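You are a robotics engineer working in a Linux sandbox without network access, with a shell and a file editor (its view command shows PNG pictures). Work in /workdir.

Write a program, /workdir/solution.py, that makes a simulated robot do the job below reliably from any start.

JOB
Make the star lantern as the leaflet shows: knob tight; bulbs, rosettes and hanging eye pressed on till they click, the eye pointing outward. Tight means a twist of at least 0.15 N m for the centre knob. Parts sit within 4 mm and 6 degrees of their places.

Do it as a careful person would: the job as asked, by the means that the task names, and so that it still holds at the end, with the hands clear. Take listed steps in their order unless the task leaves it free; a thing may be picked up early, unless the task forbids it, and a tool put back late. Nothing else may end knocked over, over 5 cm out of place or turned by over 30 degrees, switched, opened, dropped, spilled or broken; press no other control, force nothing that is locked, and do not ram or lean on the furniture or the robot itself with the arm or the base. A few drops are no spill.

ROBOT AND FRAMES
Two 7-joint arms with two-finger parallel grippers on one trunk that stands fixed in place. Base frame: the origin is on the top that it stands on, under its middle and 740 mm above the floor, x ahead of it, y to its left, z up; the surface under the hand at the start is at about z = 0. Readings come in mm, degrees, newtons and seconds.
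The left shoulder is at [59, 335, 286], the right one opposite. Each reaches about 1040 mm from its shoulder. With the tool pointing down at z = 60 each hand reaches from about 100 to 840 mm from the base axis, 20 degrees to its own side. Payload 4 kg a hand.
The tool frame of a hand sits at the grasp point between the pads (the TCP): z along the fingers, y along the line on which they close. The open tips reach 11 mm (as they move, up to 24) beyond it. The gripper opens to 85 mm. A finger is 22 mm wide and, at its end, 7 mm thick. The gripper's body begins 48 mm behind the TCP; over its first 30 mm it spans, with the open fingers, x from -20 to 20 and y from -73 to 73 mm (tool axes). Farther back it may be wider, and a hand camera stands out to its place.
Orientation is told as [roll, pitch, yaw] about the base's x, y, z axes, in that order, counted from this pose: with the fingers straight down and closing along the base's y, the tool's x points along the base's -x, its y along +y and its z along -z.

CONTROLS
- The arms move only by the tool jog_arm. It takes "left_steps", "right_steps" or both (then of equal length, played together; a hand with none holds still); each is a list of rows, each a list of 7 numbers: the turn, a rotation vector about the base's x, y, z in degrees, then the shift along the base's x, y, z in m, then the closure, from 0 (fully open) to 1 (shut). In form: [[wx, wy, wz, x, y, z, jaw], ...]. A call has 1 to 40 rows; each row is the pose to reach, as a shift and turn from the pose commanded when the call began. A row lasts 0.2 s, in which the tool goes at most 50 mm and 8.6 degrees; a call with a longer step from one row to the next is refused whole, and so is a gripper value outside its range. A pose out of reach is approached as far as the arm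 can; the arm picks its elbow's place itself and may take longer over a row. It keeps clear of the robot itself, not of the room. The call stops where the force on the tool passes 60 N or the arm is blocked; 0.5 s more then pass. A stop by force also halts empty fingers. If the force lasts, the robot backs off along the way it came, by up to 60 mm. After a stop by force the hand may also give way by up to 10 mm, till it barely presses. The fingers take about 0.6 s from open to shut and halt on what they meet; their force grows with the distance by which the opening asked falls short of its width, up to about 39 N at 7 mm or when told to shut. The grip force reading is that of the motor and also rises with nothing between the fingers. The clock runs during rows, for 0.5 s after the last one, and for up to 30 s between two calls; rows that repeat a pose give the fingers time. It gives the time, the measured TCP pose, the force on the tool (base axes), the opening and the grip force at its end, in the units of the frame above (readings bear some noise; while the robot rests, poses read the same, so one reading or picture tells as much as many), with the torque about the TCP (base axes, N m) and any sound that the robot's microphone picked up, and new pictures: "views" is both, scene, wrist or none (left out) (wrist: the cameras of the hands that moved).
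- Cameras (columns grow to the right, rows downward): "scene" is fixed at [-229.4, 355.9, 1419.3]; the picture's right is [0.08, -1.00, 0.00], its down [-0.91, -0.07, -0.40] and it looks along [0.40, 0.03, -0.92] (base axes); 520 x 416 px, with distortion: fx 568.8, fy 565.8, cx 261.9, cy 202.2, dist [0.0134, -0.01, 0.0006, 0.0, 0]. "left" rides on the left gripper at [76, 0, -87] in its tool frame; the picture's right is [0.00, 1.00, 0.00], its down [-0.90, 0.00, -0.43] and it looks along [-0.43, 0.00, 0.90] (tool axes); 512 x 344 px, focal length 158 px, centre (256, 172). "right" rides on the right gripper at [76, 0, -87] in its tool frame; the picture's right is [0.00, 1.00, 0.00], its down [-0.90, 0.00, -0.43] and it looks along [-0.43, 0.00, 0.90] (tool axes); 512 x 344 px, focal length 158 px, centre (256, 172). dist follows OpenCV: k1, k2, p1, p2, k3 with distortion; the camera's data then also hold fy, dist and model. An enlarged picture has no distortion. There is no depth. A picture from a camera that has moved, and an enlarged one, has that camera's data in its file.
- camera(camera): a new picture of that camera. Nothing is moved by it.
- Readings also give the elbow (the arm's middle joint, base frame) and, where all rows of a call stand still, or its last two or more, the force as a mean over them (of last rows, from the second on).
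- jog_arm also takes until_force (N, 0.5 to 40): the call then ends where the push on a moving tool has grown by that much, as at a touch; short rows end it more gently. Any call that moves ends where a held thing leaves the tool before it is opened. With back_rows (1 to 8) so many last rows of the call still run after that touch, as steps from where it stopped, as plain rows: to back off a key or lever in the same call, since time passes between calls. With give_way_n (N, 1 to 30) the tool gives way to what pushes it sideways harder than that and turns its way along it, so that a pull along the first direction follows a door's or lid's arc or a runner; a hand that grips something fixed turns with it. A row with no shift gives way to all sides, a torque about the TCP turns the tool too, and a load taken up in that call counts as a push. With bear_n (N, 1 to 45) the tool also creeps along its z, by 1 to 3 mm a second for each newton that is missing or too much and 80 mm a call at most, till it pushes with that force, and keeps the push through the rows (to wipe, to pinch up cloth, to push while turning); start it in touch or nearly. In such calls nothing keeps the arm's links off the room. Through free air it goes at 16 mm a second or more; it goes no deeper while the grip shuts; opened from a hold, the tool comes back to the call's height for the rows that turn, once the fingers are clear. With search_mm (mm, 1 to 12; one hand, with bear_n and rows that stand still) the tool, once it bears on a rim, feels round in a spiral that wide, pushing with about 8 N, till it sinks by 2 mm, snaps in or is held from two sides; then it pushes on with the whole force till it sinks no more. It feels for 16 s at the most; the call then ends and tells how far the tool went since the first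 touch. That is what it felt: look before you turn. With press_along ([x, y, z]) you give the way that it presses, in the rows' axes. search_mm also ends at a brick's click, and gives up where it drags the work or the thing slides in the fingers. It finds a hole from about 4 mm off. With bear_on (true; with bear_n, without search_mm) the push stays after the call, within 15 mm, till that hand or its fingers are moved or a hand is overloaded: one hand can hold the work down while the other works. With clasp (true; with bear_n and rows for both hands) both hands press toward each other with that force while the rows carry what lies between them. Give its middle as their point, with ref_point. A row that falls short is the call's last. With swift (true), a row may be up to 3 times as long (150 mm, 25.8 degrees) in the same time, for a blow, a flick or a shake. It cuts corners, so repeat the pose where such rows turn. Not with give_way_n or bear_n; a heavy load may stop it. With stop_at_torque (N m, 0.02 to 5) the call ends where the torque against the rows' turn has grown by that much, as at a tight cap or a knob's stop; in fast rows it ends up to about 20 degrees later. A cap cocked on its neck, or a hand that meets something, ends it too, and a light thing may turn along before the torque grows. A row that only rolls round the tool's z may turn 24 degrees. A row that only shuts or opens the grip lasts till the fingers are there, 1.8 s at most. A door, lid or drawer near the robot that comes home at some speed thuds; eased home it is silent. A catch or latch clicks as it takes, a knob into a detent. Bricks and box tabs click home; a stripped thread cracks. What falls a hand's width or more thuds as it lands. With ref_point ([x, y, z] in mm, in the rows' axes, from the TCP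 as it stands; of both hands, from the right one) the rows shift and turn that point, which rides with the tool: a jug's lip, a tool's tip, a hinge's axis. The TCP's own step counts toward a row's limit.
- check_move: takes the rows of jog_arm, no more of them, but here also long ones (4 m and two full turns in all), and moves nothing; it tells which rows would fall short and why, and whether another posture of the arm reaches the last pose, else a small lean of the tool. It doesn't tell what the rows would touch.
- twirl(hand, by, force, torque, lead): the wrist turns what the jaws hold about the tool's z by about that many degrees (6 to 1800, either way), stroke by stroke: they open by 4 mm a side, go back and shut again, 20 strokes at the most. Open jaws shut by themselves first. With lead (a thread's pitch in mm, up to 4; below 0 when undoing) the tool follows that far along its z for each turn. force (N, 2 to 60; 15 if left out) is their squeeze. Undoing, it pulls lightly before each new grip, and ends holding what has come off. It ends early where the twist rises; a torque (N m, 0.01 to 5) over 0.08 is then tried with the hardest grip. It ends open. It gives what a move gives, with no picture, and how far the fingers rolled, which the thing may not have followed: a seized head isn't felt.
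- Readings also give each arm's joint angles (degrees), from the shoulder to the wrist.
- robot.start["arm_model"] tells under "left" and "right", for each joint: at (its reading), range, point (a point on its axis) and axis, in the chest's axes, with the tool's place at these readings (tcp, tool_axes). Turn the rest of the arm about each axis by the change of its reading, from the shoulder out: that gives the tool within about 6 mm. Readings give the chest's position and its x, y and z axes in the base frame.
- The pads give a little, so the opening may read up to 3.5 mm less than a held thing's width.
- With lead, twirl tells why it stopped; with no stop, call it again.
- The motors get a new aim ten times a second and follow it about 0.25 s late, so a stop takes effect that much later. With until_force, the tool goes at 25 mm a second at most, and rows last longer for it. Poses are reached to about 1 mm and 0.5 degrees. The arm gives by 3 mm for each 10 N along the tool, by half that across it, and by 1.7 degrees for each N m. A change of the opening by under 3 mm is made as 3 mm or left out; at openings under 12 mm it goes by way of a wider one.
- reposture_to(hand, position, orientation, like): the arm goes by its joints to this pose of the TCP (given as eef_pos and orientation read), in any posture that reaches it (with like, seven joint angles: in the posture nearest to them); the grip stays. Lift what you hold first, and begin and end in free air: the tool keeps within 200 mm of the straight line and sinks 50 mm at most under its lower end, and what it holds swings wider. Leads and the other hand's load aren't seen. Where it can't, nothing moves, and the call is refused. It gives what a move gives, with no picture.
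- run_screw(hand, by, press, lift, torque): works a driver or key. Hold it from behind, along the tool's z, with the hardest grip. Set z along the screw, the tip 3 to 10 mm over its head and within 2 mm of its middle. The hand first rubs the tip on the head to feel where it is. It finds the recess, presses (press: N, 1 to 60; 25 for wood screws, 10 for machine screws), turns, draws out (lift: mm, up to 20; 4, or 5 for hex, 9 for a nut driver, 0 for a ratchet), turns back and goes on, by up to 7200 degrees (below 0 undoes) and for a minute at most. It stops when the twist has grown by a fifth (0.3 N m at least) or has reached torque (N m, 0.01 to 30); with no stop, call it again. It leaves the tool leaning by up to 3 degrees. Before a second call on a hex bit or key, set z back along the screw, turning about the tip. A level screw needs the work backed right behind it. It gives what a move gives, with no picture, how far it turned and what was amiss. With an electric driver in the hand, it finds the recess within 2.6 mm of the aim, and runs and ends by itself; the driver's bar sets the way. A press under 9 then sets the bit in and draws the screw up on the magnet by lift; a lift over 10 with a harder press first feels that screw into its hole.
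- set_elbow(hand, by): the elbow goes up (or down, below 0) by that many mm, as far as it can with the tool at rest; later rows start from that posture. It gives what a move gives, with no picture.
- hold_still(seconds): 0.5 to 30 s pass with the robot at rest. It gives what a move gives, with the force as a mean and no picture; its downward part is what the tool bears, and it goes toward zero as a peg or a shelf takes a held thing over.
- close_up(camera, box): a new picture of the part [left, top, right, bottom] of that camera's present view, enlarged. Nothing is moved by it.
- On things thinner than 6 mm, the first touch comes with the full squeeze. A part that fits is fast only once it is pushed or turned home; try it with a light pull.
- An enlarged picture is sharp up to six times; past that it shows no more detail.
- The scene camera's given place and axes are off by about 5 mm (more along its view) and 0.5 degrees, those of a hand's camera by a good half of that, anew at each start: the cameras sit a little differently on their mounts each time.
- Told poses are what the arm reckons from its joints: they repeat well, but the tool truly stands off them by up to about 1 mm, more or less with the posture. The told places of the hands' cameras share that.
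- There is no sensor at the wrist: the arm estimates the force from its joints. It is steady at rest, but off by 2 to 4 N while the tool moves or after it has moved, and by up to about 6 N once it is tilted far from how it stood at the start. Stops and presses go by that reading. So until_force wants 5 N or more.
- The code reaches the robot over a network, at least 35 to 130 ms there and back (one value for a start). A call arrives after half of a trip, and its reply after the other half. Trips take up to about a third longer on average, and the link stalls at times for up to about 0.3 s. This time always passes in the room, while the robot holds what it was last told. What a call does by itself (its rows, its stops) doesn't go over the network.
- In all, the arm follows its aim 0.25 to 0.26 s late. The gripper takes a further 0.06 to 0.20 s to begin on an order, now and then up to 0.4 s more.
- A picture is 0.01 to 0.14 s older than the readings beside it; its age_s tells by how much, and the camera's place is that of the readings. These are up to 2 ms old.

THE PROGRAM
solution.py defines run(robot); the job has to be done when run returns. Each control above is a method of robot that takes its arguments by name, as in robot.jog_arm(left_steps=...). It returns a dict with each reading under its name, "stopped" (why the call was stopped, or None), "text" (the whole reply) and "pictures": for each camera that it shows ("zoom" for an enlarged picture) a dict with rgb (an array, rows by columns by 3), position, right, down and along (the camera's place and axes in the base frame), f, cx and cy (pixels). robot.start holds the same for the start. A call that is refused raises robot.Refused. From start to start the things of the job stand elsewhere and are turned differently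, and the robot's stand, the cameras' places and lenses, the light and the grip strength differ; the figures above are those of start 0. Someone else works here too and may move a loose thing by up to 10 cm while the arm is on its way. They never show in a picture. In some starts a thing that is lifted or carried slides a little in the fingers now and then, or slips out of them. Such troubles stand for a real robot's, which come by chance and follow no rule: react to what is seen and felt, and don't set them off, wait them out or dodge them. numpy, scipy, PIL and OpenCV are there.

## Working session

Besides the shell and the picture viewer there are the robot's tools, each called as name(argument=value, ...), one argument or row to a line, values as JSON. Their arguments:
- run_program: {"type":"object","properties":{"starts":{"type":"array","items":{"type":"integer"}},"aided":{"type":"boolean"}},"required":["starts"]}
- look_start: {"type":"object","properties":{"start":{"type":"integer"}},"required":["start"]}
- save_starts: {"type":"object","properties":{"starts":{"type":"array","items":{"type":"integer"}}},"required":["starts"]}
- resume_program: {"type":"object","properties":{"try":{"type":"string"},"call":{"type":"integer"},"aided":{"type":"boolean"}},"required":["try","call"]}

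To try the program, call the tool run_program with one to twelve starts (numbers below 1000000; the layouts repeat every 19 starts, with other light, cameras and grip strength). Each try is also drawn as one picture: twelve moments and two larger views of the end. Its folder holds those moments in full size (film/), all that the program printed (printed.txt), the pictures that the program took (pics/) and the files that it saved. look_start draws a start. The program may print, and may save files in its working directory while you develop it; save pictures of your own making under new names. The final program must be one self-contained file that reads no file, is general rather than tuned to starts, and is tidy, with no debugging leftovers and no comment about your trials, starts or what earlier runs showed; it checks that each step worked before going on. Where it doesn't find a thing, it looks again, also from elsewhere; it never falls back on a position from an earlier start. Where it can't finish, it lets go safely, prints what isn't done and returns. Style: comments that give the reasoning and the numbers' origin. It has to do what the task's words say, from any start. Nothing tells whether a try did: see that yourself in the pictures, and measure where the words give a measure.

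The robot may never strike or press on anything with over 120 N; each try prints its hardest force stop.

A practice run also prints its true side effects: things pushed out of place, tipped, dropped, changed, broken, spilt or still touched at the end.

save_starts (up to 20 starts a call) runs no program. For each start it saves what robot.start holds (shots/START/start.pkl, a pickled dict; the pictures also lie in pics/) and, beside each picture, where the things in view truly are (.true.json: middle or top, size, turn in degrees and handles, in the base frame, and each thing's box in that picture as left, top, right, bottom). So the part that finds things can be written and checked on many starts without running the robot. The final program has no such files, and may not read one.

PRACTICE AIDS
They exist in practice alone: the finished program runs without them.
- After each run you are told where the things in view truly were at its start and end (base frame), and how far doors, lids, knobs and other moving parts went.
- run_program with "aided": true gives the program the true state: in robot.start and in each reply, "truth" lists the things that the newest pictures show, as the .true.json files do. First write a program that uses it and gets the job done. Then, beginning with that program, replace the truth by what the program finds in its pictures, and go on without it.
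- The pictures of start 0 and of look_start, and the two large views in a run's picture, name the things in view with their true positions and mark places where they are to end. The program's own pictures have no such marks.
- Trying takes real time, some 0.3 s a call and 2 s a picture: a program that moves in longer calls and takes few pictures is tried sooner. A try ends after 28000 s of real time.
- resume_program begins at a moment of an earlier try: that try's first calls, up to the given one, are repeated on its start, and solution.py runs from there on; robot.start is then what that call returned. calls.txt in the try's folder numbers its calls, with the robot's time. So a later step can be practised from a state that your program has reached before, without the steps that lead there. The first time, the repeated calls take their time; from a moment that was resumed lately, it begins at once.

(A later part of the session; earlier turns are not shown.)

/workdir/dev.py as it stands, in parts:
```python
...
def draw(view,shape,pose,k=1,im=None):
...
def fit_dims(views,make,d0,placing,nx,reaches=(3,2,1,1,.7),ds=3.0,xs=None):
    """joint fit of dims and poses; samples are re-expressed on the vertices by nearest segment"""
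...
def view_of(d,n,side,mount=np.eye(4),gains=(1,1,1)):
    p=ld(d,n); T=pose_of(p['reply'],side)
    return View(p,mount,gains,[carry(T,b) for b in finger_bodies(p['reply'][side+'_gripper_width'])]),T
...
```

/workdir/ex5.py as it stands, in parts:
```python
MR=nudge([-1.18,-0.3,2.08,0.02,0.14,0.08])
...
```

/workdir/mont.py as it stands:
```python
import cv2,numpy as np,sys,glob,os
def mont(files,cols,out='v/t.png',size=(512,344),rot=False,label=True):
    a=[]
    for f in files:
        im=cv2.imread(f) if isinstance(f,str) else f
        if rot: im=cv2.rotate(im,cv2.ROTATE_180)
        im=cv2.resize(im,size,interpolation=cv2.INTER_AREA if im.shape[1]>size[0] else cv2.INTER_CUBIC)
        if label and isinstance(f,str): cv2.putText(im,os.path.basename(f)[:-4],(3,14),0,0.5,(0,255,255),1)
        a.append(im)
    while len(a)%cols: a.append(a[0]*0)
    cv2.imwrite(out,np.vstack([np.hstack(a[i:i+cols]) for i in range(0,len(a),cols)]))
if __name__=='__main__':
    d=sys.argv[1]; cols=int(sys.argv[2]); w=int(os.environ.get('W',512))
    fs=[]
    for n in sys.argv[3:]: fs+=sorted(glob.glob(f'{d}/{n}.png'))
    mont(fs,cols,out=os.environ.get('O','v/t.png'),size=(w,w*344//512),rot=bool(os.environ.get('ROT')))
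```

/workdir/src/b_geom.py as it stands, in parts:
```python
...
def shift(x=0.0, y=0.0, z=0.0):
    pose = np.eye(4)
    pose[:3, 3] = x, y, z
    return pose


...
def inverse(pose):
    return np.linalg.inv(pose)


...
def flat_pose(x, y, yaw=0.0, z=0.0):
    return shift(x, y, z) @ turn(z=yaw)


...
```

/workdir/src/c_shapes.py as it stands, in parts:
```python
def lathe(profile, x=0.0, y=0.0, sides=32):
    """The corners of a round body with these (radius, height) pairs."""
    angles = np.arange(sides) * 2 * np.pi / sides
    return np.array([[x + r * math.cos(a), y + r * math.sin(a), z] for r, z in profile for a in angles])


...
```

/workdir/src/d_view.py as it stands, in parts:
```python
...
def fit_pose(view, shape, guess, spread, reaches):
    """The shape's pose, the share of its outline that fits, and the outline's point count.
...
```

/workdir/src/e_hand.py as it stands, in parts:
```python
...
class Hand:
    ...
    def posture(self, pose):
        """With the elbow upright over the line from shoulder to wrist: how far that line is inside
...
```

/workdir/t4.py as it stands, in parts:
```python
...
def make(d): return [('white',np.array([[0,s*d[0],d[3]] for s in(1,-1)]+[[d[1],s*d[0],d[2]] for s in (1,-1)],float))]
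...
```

View /workdir/v/t.png

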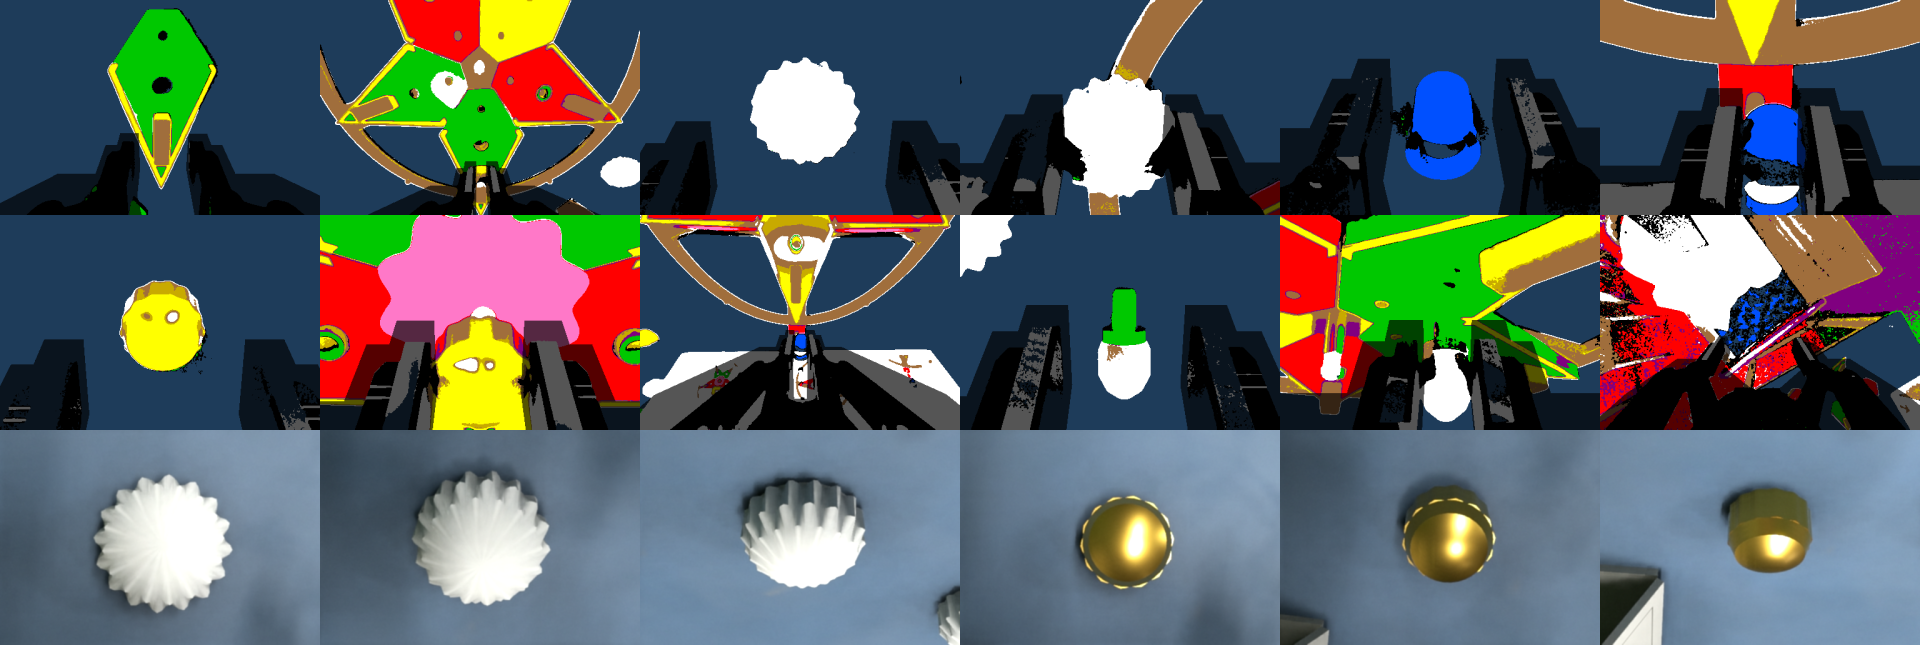

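```bash
cd /workdir && cat > t11.py <<'EOF'
from dev import *
ims=[]
def go(names,make,d0,P0,extra,reaches=(3,2,2,1.5,1.5),ds=1.5):
    vs=[view_of('013',n,'right',MR)[0] for n in names]
    pl=lambda x:[inverse(v.eye@shift(*x[2+2*i:4+2*i],0))@P0@shift(*x[:2]) for i,v in enumerate(vs)]
    x,d=fit_dims(vs,make,d0,pl,2+2*len(vs),reaches=reaches,xs=[10,10]+[.2]*2*len(vs),ds=ds)
    P=P0@shift(*x[:2]); print(names[0],P[:2,3],'dims',d)
    for i,v in enumerate(vs+[view_of('009',n,'right',MR)[0] for n in extra]):
        Q,s,n=fit_pose(v,make(d),P,[3,3,.01,.01,.01,.01],(3,2,1.5)); print((Q-P)[:2,3],round(s,2),n,end=' | ')
        if i in(0,1,2,9): ims.append(draw(v,make(d),Q,1))
    print()
def ros(d): return [('solid',lathe([(d[0],0),(d[1],d[2]),(d[3],d[4]),(d[5],d[6]),(2,d[7])]))]
go([f'r{i}' for i in range(9)],ros,[17.5,17.5,12,14.5,16.5,9,20,22],flat_pose(494,-295),['r0','r1'])
def knob(d): return [('solid',lathe([(d[0],0),(d[0],d[1]),(d[2],d[3]),(d[4],d[5]),(2,d[6])]))]
go([f'k{i}' for i in range(9)],knob,[13.1,10,11.5,15,7,18,19],flat_pose(574,-280),['k0','k1'],reaches=(3,2,1,1))
mont(ims,4,size=(400,269))
EOF
python3 t11.py
```

```text
n 1824 median px 2.7135378170646085
r0 [ 494.58 -294.7 ] dims [18.25 19.18 11.86 16.28 16.64 10.75 21.11 22.  ]
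[-0.11 -0.13] 0.48 223 | [0.16 0.21] 0.64 220 | [-0.11  0.41] 0.63 193 | [-0.2   0.11] 0.49 223 | [-0.19  0.4 ] 0.66 217 | [ 0.41 -0.26] 0.71 194 | [0.05 0.11] 0.5 222 | [-0.13 -0.56] 0.69 217 | [ 0.36 -0.42] 0.77 196 | [1.26 0.63] 0.57 173 | [1.6  0.66] 0.55 174 | 
n 1416 median px 0.7401464207642903
k0 [ 572.93 -280.53] dims [13.47 11.02 11.15 15.86  7.14 18.25 19.  ]
[0.25 0.81] 1.0 154 | [0.13 0.33] 1.0 159 | [-0.3  -0.33] 1.0 148 | [-0.66  0.31] 1.0 155 | [-0.56  0.07] 0.98 159 | [ 0.54 -0.25] 0.99 157 | [-0.03 -0.6 ] 1.0 154 | [ 0.42 -0.43] 0.97 159 | [ 0.43 -0.27] 1.0 149 | [1.78 0.69] 1.0 146 | [2.32 0.91] 0.97 148 | 
```

View /workdir/v/t.png

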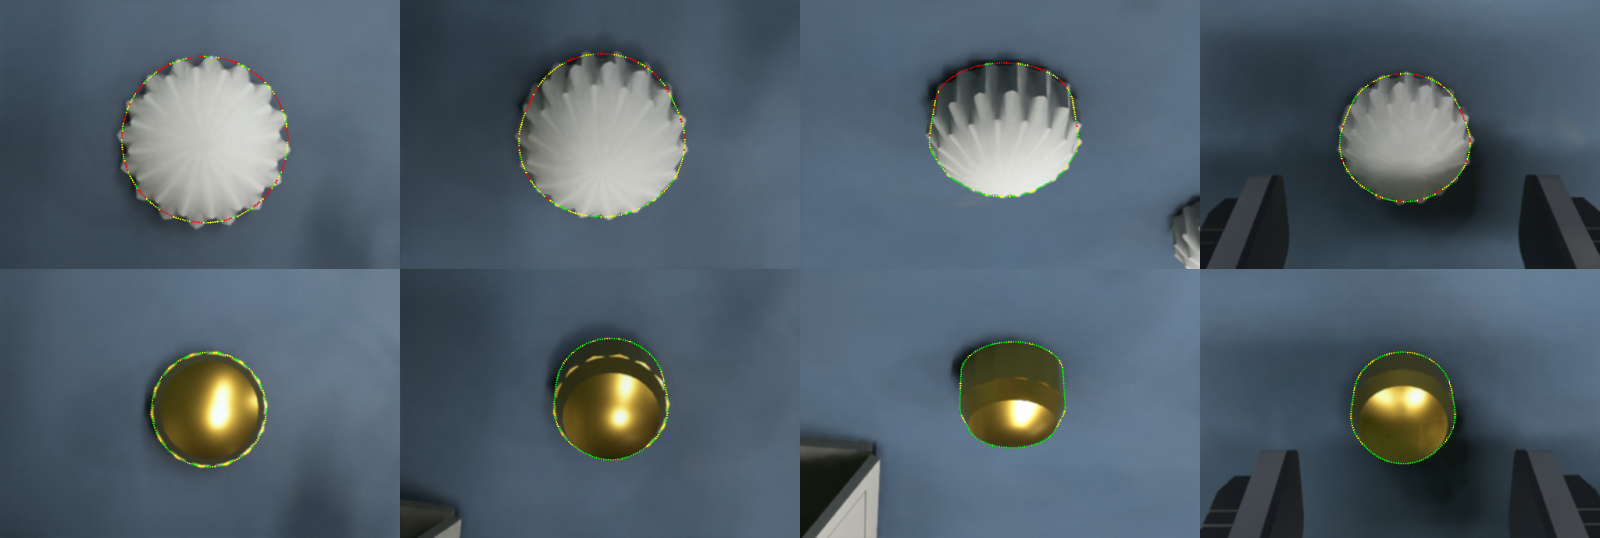

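```bash
cd /workdir
python3 -c "
import cv2
im=cv2.imread('runs/004_start15/z00.png'); print(im.shape); cv2.imwrite('v/t.png',cv2.resize(im,None,fx=1.6,fy=1.6,interpolation=cv2.INTER_CUBIC))"
```

```text
(344, 512, 3)
```

View /workdir/v/t.png

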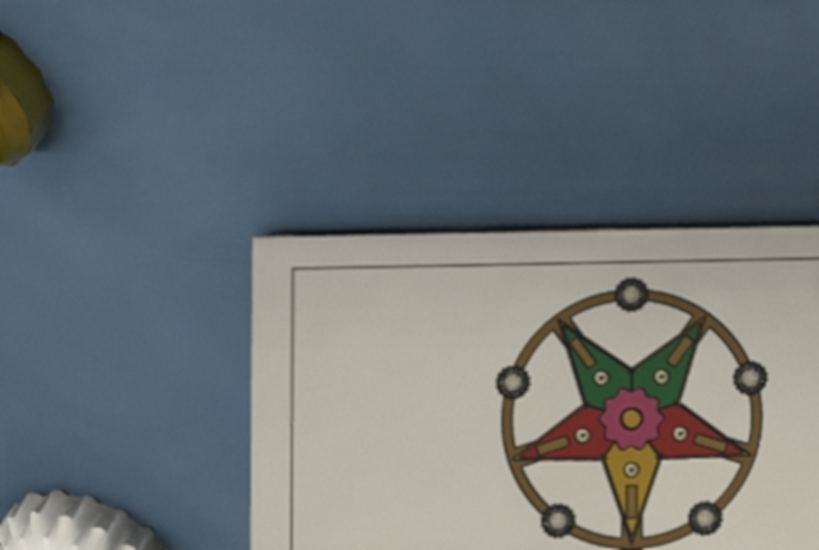

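```bash
cd /workdir && ls && wc -l src/* && cat src/a_head.py src/b_geom.py src/c_shapes.py
```

```text
__pycache__
dev.py
devrun.py
dump.py
ex1.py
ex2.py
ex3.py
ex4.py
ex5.py
exhead.py
lib0.py
mk.sh
mont.py
pics
runs
shots
solution.py
src
start0
t1.py
t10.py
t11.py
t2.py
t3.py
t4.py
t5.py
t6.py
t7.py
t8.py
t9.py
v
    7 src/a_head.py
   56 src/b_geom.py
   91 src/c_shapes.py
  207 src/d_view.py
  160 src/e_hand.py
  521 total
import math

import cv2
import numpy as np
from scipy import ndimage
from scipy.spatial.transform import Rotation


# ---------------------------------------------------------------------------------------------
# Poses: 4 x 4 matrices, millimetres and degrees.
# ---------------------------------------------------------------------------------------------

def shift(x=0.0, y=0.0, z=0.0):
    pose = np.eye(4)
    pose[:3, 3] = x, y, z
    return pose


def turn(x=0.0, y=0.0, z=0.0):
    """The turn by the rotation vector (x, y, z)."""
    pose = np.eye(4)
    pose[:3, :3] = Rotation.from_rotvec([x, y, z], degrees=True).as_matrix()
    return pose


def nudge(six):
    """A shift (first three numbers) and a turn (last three) in one."""
    return shift(*six[:3]) @ turn(*six[3:6])


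def inverse(pose):
    return np.linalg.inv(pose)


def carry(pose, points):
    return np.asarray(points, float) @ pose[:3, :3].T + pose[:3, 3]


def flat_pose(x, y, yaw=0.0, z=0.0):
    return shift(x, y, z) @ turn(z=yaw)


def heading(pose, axis=0):
    """Where an axis of the pose points, seen from above."""
    return math.degrees(math.atan2(pose[1, axis], pose[0, axis]))


def rotation_vector(pose):
    return Rotation.from_matrix(pose[:3, :3]).as_rotvec(degrees=True)


def wrap(angle):
    return (angle + 180.0) % 360.0 - 180.0


def length(vector):
    return float(np.linalg.norm(vector))


def apart(a, b):
    """The level distance between two poses."""
    return length(a[:2, 3] - b[:2, 3])


def lathe(profile, x=0.0, y=0.0, sides=32):
    """The corners of a round body with these (radius, height) pairs."""
    angles = np.arange(sides) * 2 * np.pi / sides
    return np.array([[x + r * math.cos(a), y + r * math.sin(a), z] for r, z in profile for a in angles])


def prism(corners, low, high):
    return np.array([[x, y, z] for x, y in corners for z in (low, high)], float)


def block(x0, x1, y0, y1, low, high):
    return prism([(x0, y0), (x1, y0), (x1, y1), (x0, y1)], low, high)


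def hoop(inner, outer, low, high, x=0.0, pieces=60):
    """A flat ring as convex pieces."""
    angles = np.linspace(0, 2 * np.pi, pieces + 1)
    return [prism([(x + r * math.cos(a), r * math.sin(a)) for r in (inner, outer) for a in pair], low, high)
            for pair in zip(angles, angles[1:])]



def frame_shape():
    shape = [("red", block(147, 177.4, -11.9, 11.9, 0, 7.7))]
    shape += [("wood", piece) for piece in hoop(141.9, 154.2, 0, 7.9)]
    shape += [("wood", lathe([(42.6, 0), (42.6, 7.9)], sides=48))]
    shape += [("wood", carry(turn(z=72 * k), block(30, 145, -11.8, 11.8, 0, 7.9))) for k in range(5)]
    socket = lathe([(6.8, 7.9), (6.8, 20.1), (6.1, 20.8)], x=60.8)
    shape += [("green", carry(turn(z=72 * k), socket)) for k in range(5)]
    return shape + [(None, lathe([(4.5, 8), (4.5, 45)]))]



def point_shape(colour):
    """A star point, origin under its large hole, tip along x. The gilt border and the handle only hide."""
    plate = prism([(-46.5, -9.3), (-46.5, 9.3), (-11.7, 34.7), (-11.7, -34.7), (88.8, 0)], 0, 8.8)
    return [(colour, plate), (None, block(14, 57, -7, 7, 8.8, 21))]


def bulb_shape():
    """A bulb, upright, origin at the middle of its collar's underside."""
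    return [("green", lathe([(3.0, -13), (3.85, -11.8), (3.85, 0)])),
            ("green", lathe([(7.1, 0), (7.1, 4.7)])),
            ("white", lathe([(8.0, 4.7), (8.45, 10.4), (8.4, 14.4), (6.8, 18.4), (4.3, 21.4), (1.7, 23.2)]))]


def flower_shape():
    petal = prism([(30, -9.4), (30, 9.4), (36.7, 2.8), (37.5, 0.7), (37.5, -0.7), (36.7, -2.8)], 0, 4)
    return ([("pink", lathe([(32, 0), (32, 4)], sides=40))]
            + [("pink", carry(turn(z=36 * k), petal)) for k in range(10)]
            + [("pink", lathe([(18.5, 4), (18.5, 13.3)]))])


def eye_shape():
    """The hanging eye, origin under its boss, ring along x."""
    return ([("blue", piece) for piece in hoop(9.0, 13.1, 0, 6.1, x=20.2, pieces=24)]
            + [("blue", lathe([(9.05, 0), (9.05, 14.2)]))])


def knob_shape():
    return [("gold", lathe([(13.1, 0), (13.1, 12), (11.2, 17), (4, 20)]))]


def rosette_shape():
    return [("white", lathe([(18.8, 0), (18.8, 12), (16, 16.6), (10, 20.8), (3, 22)]))]


def tip_reach(width):
    """How far the finger tips stand beyond the TCP: they swing on links of 57 mm."""
    return math.sqrt(57.15 ** 2 - (min(width, 86) / 2 - 5.5) ** 2) - 32.7


def finger_bodies(width):
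    """What the gripper hides from its own camera, in the tool's frame, with a small margin."""
    tip, inner = tip_reach(width), width / 2 - 1.0
    pad = block(-12, 12, inner, inner + 10, tip - 40, tip + 1)
    back = block(-9, 9, inner + 5, inner + 17, tip - 45, tip - 6)
    links = np.vstack([block(-15, 15, inner, inner + 30, tip - 50, tip - 36), block(-20, 20, 4, 75, -70, -55)])
    palm = block(-20, 30, -45, 45, -85, -62)
    return [body * [1, side, 1] for body in (pad, back, links) for side in (1, -1)] + [palm]


def hand_balls(width):
    """Balls (x, y, z, radius) that enclose gripper, camera and wrist, in the tool's frame."""
    tip, half = tip_reach(width), width / 2
    finger = [(half + 10, tip - 33, 17), (0.3 * half + 36, -40, 23), (0.15 * half + 42, -66, 24)]
    return np.array([(0, side * y, z, radius) for y, z, radius in finger for side in (1, -1)]
                    + [(0, 0, -82, 40), (0, 0, -115, 42), (-42, 0, -105, 23), (81, 0, -98, 22), (48, 0, -125, 20)]
                    + [(52, y, -160, 26) for y in (30, -30)] + [(0, 0, z, 48) for z in range(-160, -311, -50)], float)
```

```bash
cd /workdir && cat src/d_view.py
```

```text
# ---------------------------------------------------------------------------------------------
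# Pictures
# ---------------------------------------------------------------------------------------------

# In the plane (log red/green, log blue/green) each colour lies on a ray from the origin; shade
# leaves it in place and gloss moves it inward. Each entry is the ray's range of angles and the
# least and the greatest distance, once the table's blue has been balanced to TABLE_TINT.
TINTS = {
    "red": (-20, 12, 0.16, 9),
    "pink": (10, 50, 0.2, 9),
    "blue": (95, 152, 0.33, 9),
    "table": (115, 192, 0.0, 0.42),
    "green": (197, 235, 0.12, 9),
    "wood": (250, 320, 0.14, 9),
    "gold": (250, 289, 0.3, 9),
    "yellow": (262, 286, 0.45, 9),
}
TABLE_TINT = np.array([0.835, 1.0, 1.145])


class View:
    """A picture with its camera. `eye` is the camera's pose (x right, y down, z along)."""

    def __init__(self, picture, mount=np.eye(4), gains=(1.0, 1.0, 1.0), hidden=()):
        self.told = np.eye(4)
        axes = np.array([picture["right"], picture["down"], picture["along"]], float).T
        self.told[:3, :3] = Rotation.from_matrix(axes).as_matrix()
        self.told[:3, 3] = picture["position"]
        self.eye = self.told @ mount
        self.f = float(picture["f"])
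        # The told centre counts from the picture's corner, array indices from a pixel's middle.
        self.centre = np.array([picture["cx"], picture["cy"]], float) - 0.5
        self.rgb = cv2.GaussianBlur(picture["rgb"].astype(np.float32), (0, 0), 0.7) * np.float32(gains)
        self.size = self.rgb.shape[:2]
        self.masks = {}
        self.blind = np.zeros(self.size, np.uint8)
        for points in hidden:
            self.paint(self.blind, points, 1)

    def to_pixels(self, in_camera):
        return self.centre + self.f * in_camera[..., :2] / np.maximum(in_camera[..., 2:], 1.0)

    def project(self, points):
        return self.to_pixels(carry(inverse(self.eye), points))

    def at_height(self, pixels, z):
        """The points at height z that these pixels show."""
        flat = (np.asarray(pixels, float) - self.centre) / self.f
        rays = np.concatenate([flat, np.ones_like(flat[..., :1])], -1) @ self.eye[:3, :3].T
        return self.eye[:3, 3] + rays * (z - self.eye[2, 3]) / np.minimum(rays[..., 2:], -1e-3)

    def paint(self, canvas, points, value):
        """Fills the outline of the convex body with these corners."""
        fill_hull(canvas, self.project(points), value)

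    def mask(self, colour):
        if not self.masks:
            self.masks = colour_masks(self.rgb)
        return self.masks[colour]


def colour_masks(rgb):
    """Where the picture shows each of TINTS, "white", or any "solid" thing rather than the table."""
    logs, value = np.log(rgb + 4), rgb.max(-1)
    redness, blueness = logs[..., 0] - logs[..., 1], logs[..., 2] - logs[..., 1]
    angle, strength = np.degrees(np.arctan2(blueness, redness)), np.hypot(redness, blueness)
    # Deep shadow takes on the colour of the room, so dark places have to show more of their own.
    doubt = 5 / (value + 1)
    masks = {name: ((angle - low) % 360 < high - low) & (strength > least + doubt) & (strength < most)
             for name, (low, high, least, most) in TINTS.items()}
    pale = blueness - redness < 0.11
    masks["white"] = pale & (strength < 0.3) & (value > 35)
    masks["table"] = (masks["table"] & ~pale & ~masks["blue"])
    masks["solid"] = np.any([found for name, found in masks.items() if name != "table"], 0) | (pale & (value > 35))
    return masks


def fill_hull(canvas, pixels, value):
    corners = np.clip(np.round(pixels * 8), -2e5, 2e5).astype(np.int32)
    cv2.fillConvexPoly(canvas, cv2.convexHull(corners), value, shift=3)


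def sample(image, pixels):
    """The image at these (column, row) places, an array n x m x 2, interpolated."""
    places = pixels.astype(np.float32)
    return cv2.remap(image, places[..., 0], places[..., 1], cv2.INTER_LINEAR, borderMode=cv2.BORDER_REPLICATE)


def outline(view, shape, in_camera, spacing):
    """Points on the borders that the shape's colours should have in the picture.

    A shape is a list of (colour, corners) of convex bodies, those in front last; colour None
    only hides. Gives the points (shape's frame), their outward normals (picture) and colours.
    """
    colours = sorted({colour for colour, _ in shape}, key=str)
    canvas = np.zeros(view.size, np.uint8)
    points, normals, labels = [np.zeros((0, 3))], [np.zeros((0, 2))], [np.zeros(0, int)]
    for colour, corners in shape:
        seen = carry(in_camera, corners)
        if seen[:, 2].min() < 15:
            continue
        pixels = view.to_pixels(seen)
        if (pixels.max(0) < 0).any() or (pixels.min(0) > view.size[::-1]).any():
            continue
        label = colours.index(colour) + 1 if colour else 255
        fill_hull(canvas, pixels, label)
        ring = cv2.convexHull(pixels.astype(np.float32), returnPoints=False)[:, 0]
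        after = np.roll(ring, -1)
        sides = pixels[after] - pixels[ring]
        spans = np.maximum(np.linalg.norm(sides, axis=1), 1e-6)
        ends = np.cumsum(spans)
        along = np.arange(spacing / 2, ends[-1], spacing)
        side = np.searchsorted(ends, along)
        part = (1 - (ends[side] - along) / spans[side])[:, None]
        points.append(corners[ring[side]] * (1 - part) + corners[after[side]] * part)
        normals.append(sides[side][:, ::-1] * [1, -1] / spans[side, None])
        labels.append(np.full(len(side), label))
    points, normals, labels = np.vstack(points), np.vstack(normals), np.concatenate(labels)
    canvas[view.blind > 0] = 255
    pixels = view.to_pixels(carry(in_camera, points))
    keep = (labels < 255) & (pixels > 5).all(1) & (pixels < np.array(view.size[::-1]) - 6).all(1)
    points, normals, labels, pixels = points[keep], normals[keep], labels[keep], pixels[keep]
    for step in (-2.0, 2.5, 4.0):
        column, row = np.round(pixels + step * normals).astype(int).T
        there = canvas[row, column]
        keep = there == labels if step < 0 else (there != labels) & (there != 255)
        points, normals, labels, pixels = points[keep], normals[keep], labels[keep], pixels[keep]
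    return points, normals, np.array(colours, object)[labels - 1]


def find_edges(view, pixels, normals, colours, reach):
    """How far along each normal its colour really ends (NaN where it doesn't within reach)."""
    steps = np.arange(-reach - 5, reach + 6, dtype=float)
    lines = pixels[:, None] + steps[None, :, None] * normals[:, None]
    inside = np.zeros(lines.shape[:2], np.float32)
    for colour in set(colours):
        inside[colours == colour] = sample(view.mask(colour).astype(np.float32), lines[colours == colour])
    drop = ndimage.correlate1d(inside, np.array([1, 1, 1, 0, -1, -1, -1]) / 3.0, axis=1, mode="nearest")
    drop[sample(view.blind.astype(np.float32), lines) > 0] = 0
    score = np.where(np.abs(steps) <= reach, drop - 0.25 * np.abs(steps) / reach, -1)
    rows, best = np.arange(len(pixels)), score.argmax(1)
    # The mask's border depends on its thresholds; the steepest change of colour near it doesn't.
    fine = np.arange(-3.0, 3.01, 0.5)
    lines = pixels[:, None] + (steps[best, None] + fine)[..., None] * normals[:, None]
    profile = sample(view.rgb, lines)
    slope = np.linalg.norm(profile[:, 4:] - profile[:, :-4], axis=2) / np.sqrt(
        profile[:, 2:-2].sum(2) + 20)
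    weight = np.maximum(slope - 0.75 * slope.max(1, keepdims=True), 0) + 1e-9
    offsets = steps[best] + (weight * fine[2:-2]).sum(1) / weight.sum(1)
    return np.where(drop[rows, best] > 0.6, offsets, np.nan)


def fit_outlines(views, shape, placing, spread, reaches):
    """Finds the numbers x for which the shape's outline lies best on the pictures' edges.

    placing(x) lists the shape's pose in each camera; x = 0 is the first guess and `spread` says
    how far off each number may be. Edges are sought within each of `reaches` (mm) in turn.
    Also gives the share of the outline that then lies on an edge, and how many points it has.
    """
    spread = np.asarray(spread, float)
    x = np.zeros(len(spread))
    share, total = 0.0, 0
    for reach in reaches:
        matches, total = [], 0
        for view, in_camera in zip(views, placing(x)):
            points, normals, colours = outline(view, shape, in_camera, 3.0)
            total += len(points)
            if len(points) == 0:
                matches.append((points, normals, np.zeros(0), np.zeros(0)))
                continue
            seen = carry(in_camera, points)
            pixels, scale = view.to_pixels(seen), view.f / np.median(seen[:, 2])
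            window = int(np.clip(reach * scale, 3, 70))
            offsets = find_edges(view, pixels, normals, colours, window)
            found = np.isfinite(offsets)
            goal = ((pixels * normals).sum(1) + offsets)[found]
            matches.append((points[found], normals[found], goal, np.full(found.sum(), max(window / 5, 0.8))))
        slack = np.concatenate([match[3] for match in matches])
        if len(slack) < 12:
            return x, 0.0, total

        def misfit(trial):
            return np.concatenate([
                (view.to_pixels(carry(in_camera, points)) * normals).sum(1) - goal
                for view, in_camera, (points, normals, goal, _) in zip(views, placing(trial), matches)])

        for _ in range(4):
            error = misfit(x)
            slopes = np.stack([(misfit(x + step) - error) / 0.01 for step in np.eye(len(x)) * 0.01], 1)
            # Neighbouring points err together, so each counts as if it were 3 pixels unsure.
            weight = 1 / (1 + (error / slack) ** 2) ** 2 / 3.0 ** 2
            normal = slopes.T @ (slopes * weight[:, None]) + np.diag(spread ** -2)
            x = x - np.linalg.solve(normal, slopes.T @ (weight * error) + x / spread ** 2)
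        share = float((np.abs(misfit(x)) < 2.5 * slack).sum()) / total
    return x, share, total


def fit_pose(view, shape, guess, spread, reaches):
    """The shape's pose, the share of its outline that fits, and the outline's point count.

    `spread` is for shifts along and turns about the shape's own axes.
    """
    start = inverse(view.eye) @ guess
    x, share, total = fit_outlines([view], shape, lambda x: [start @ nudge(x)], spread, reaches)
    return guess @ nudge(x), share, total
```

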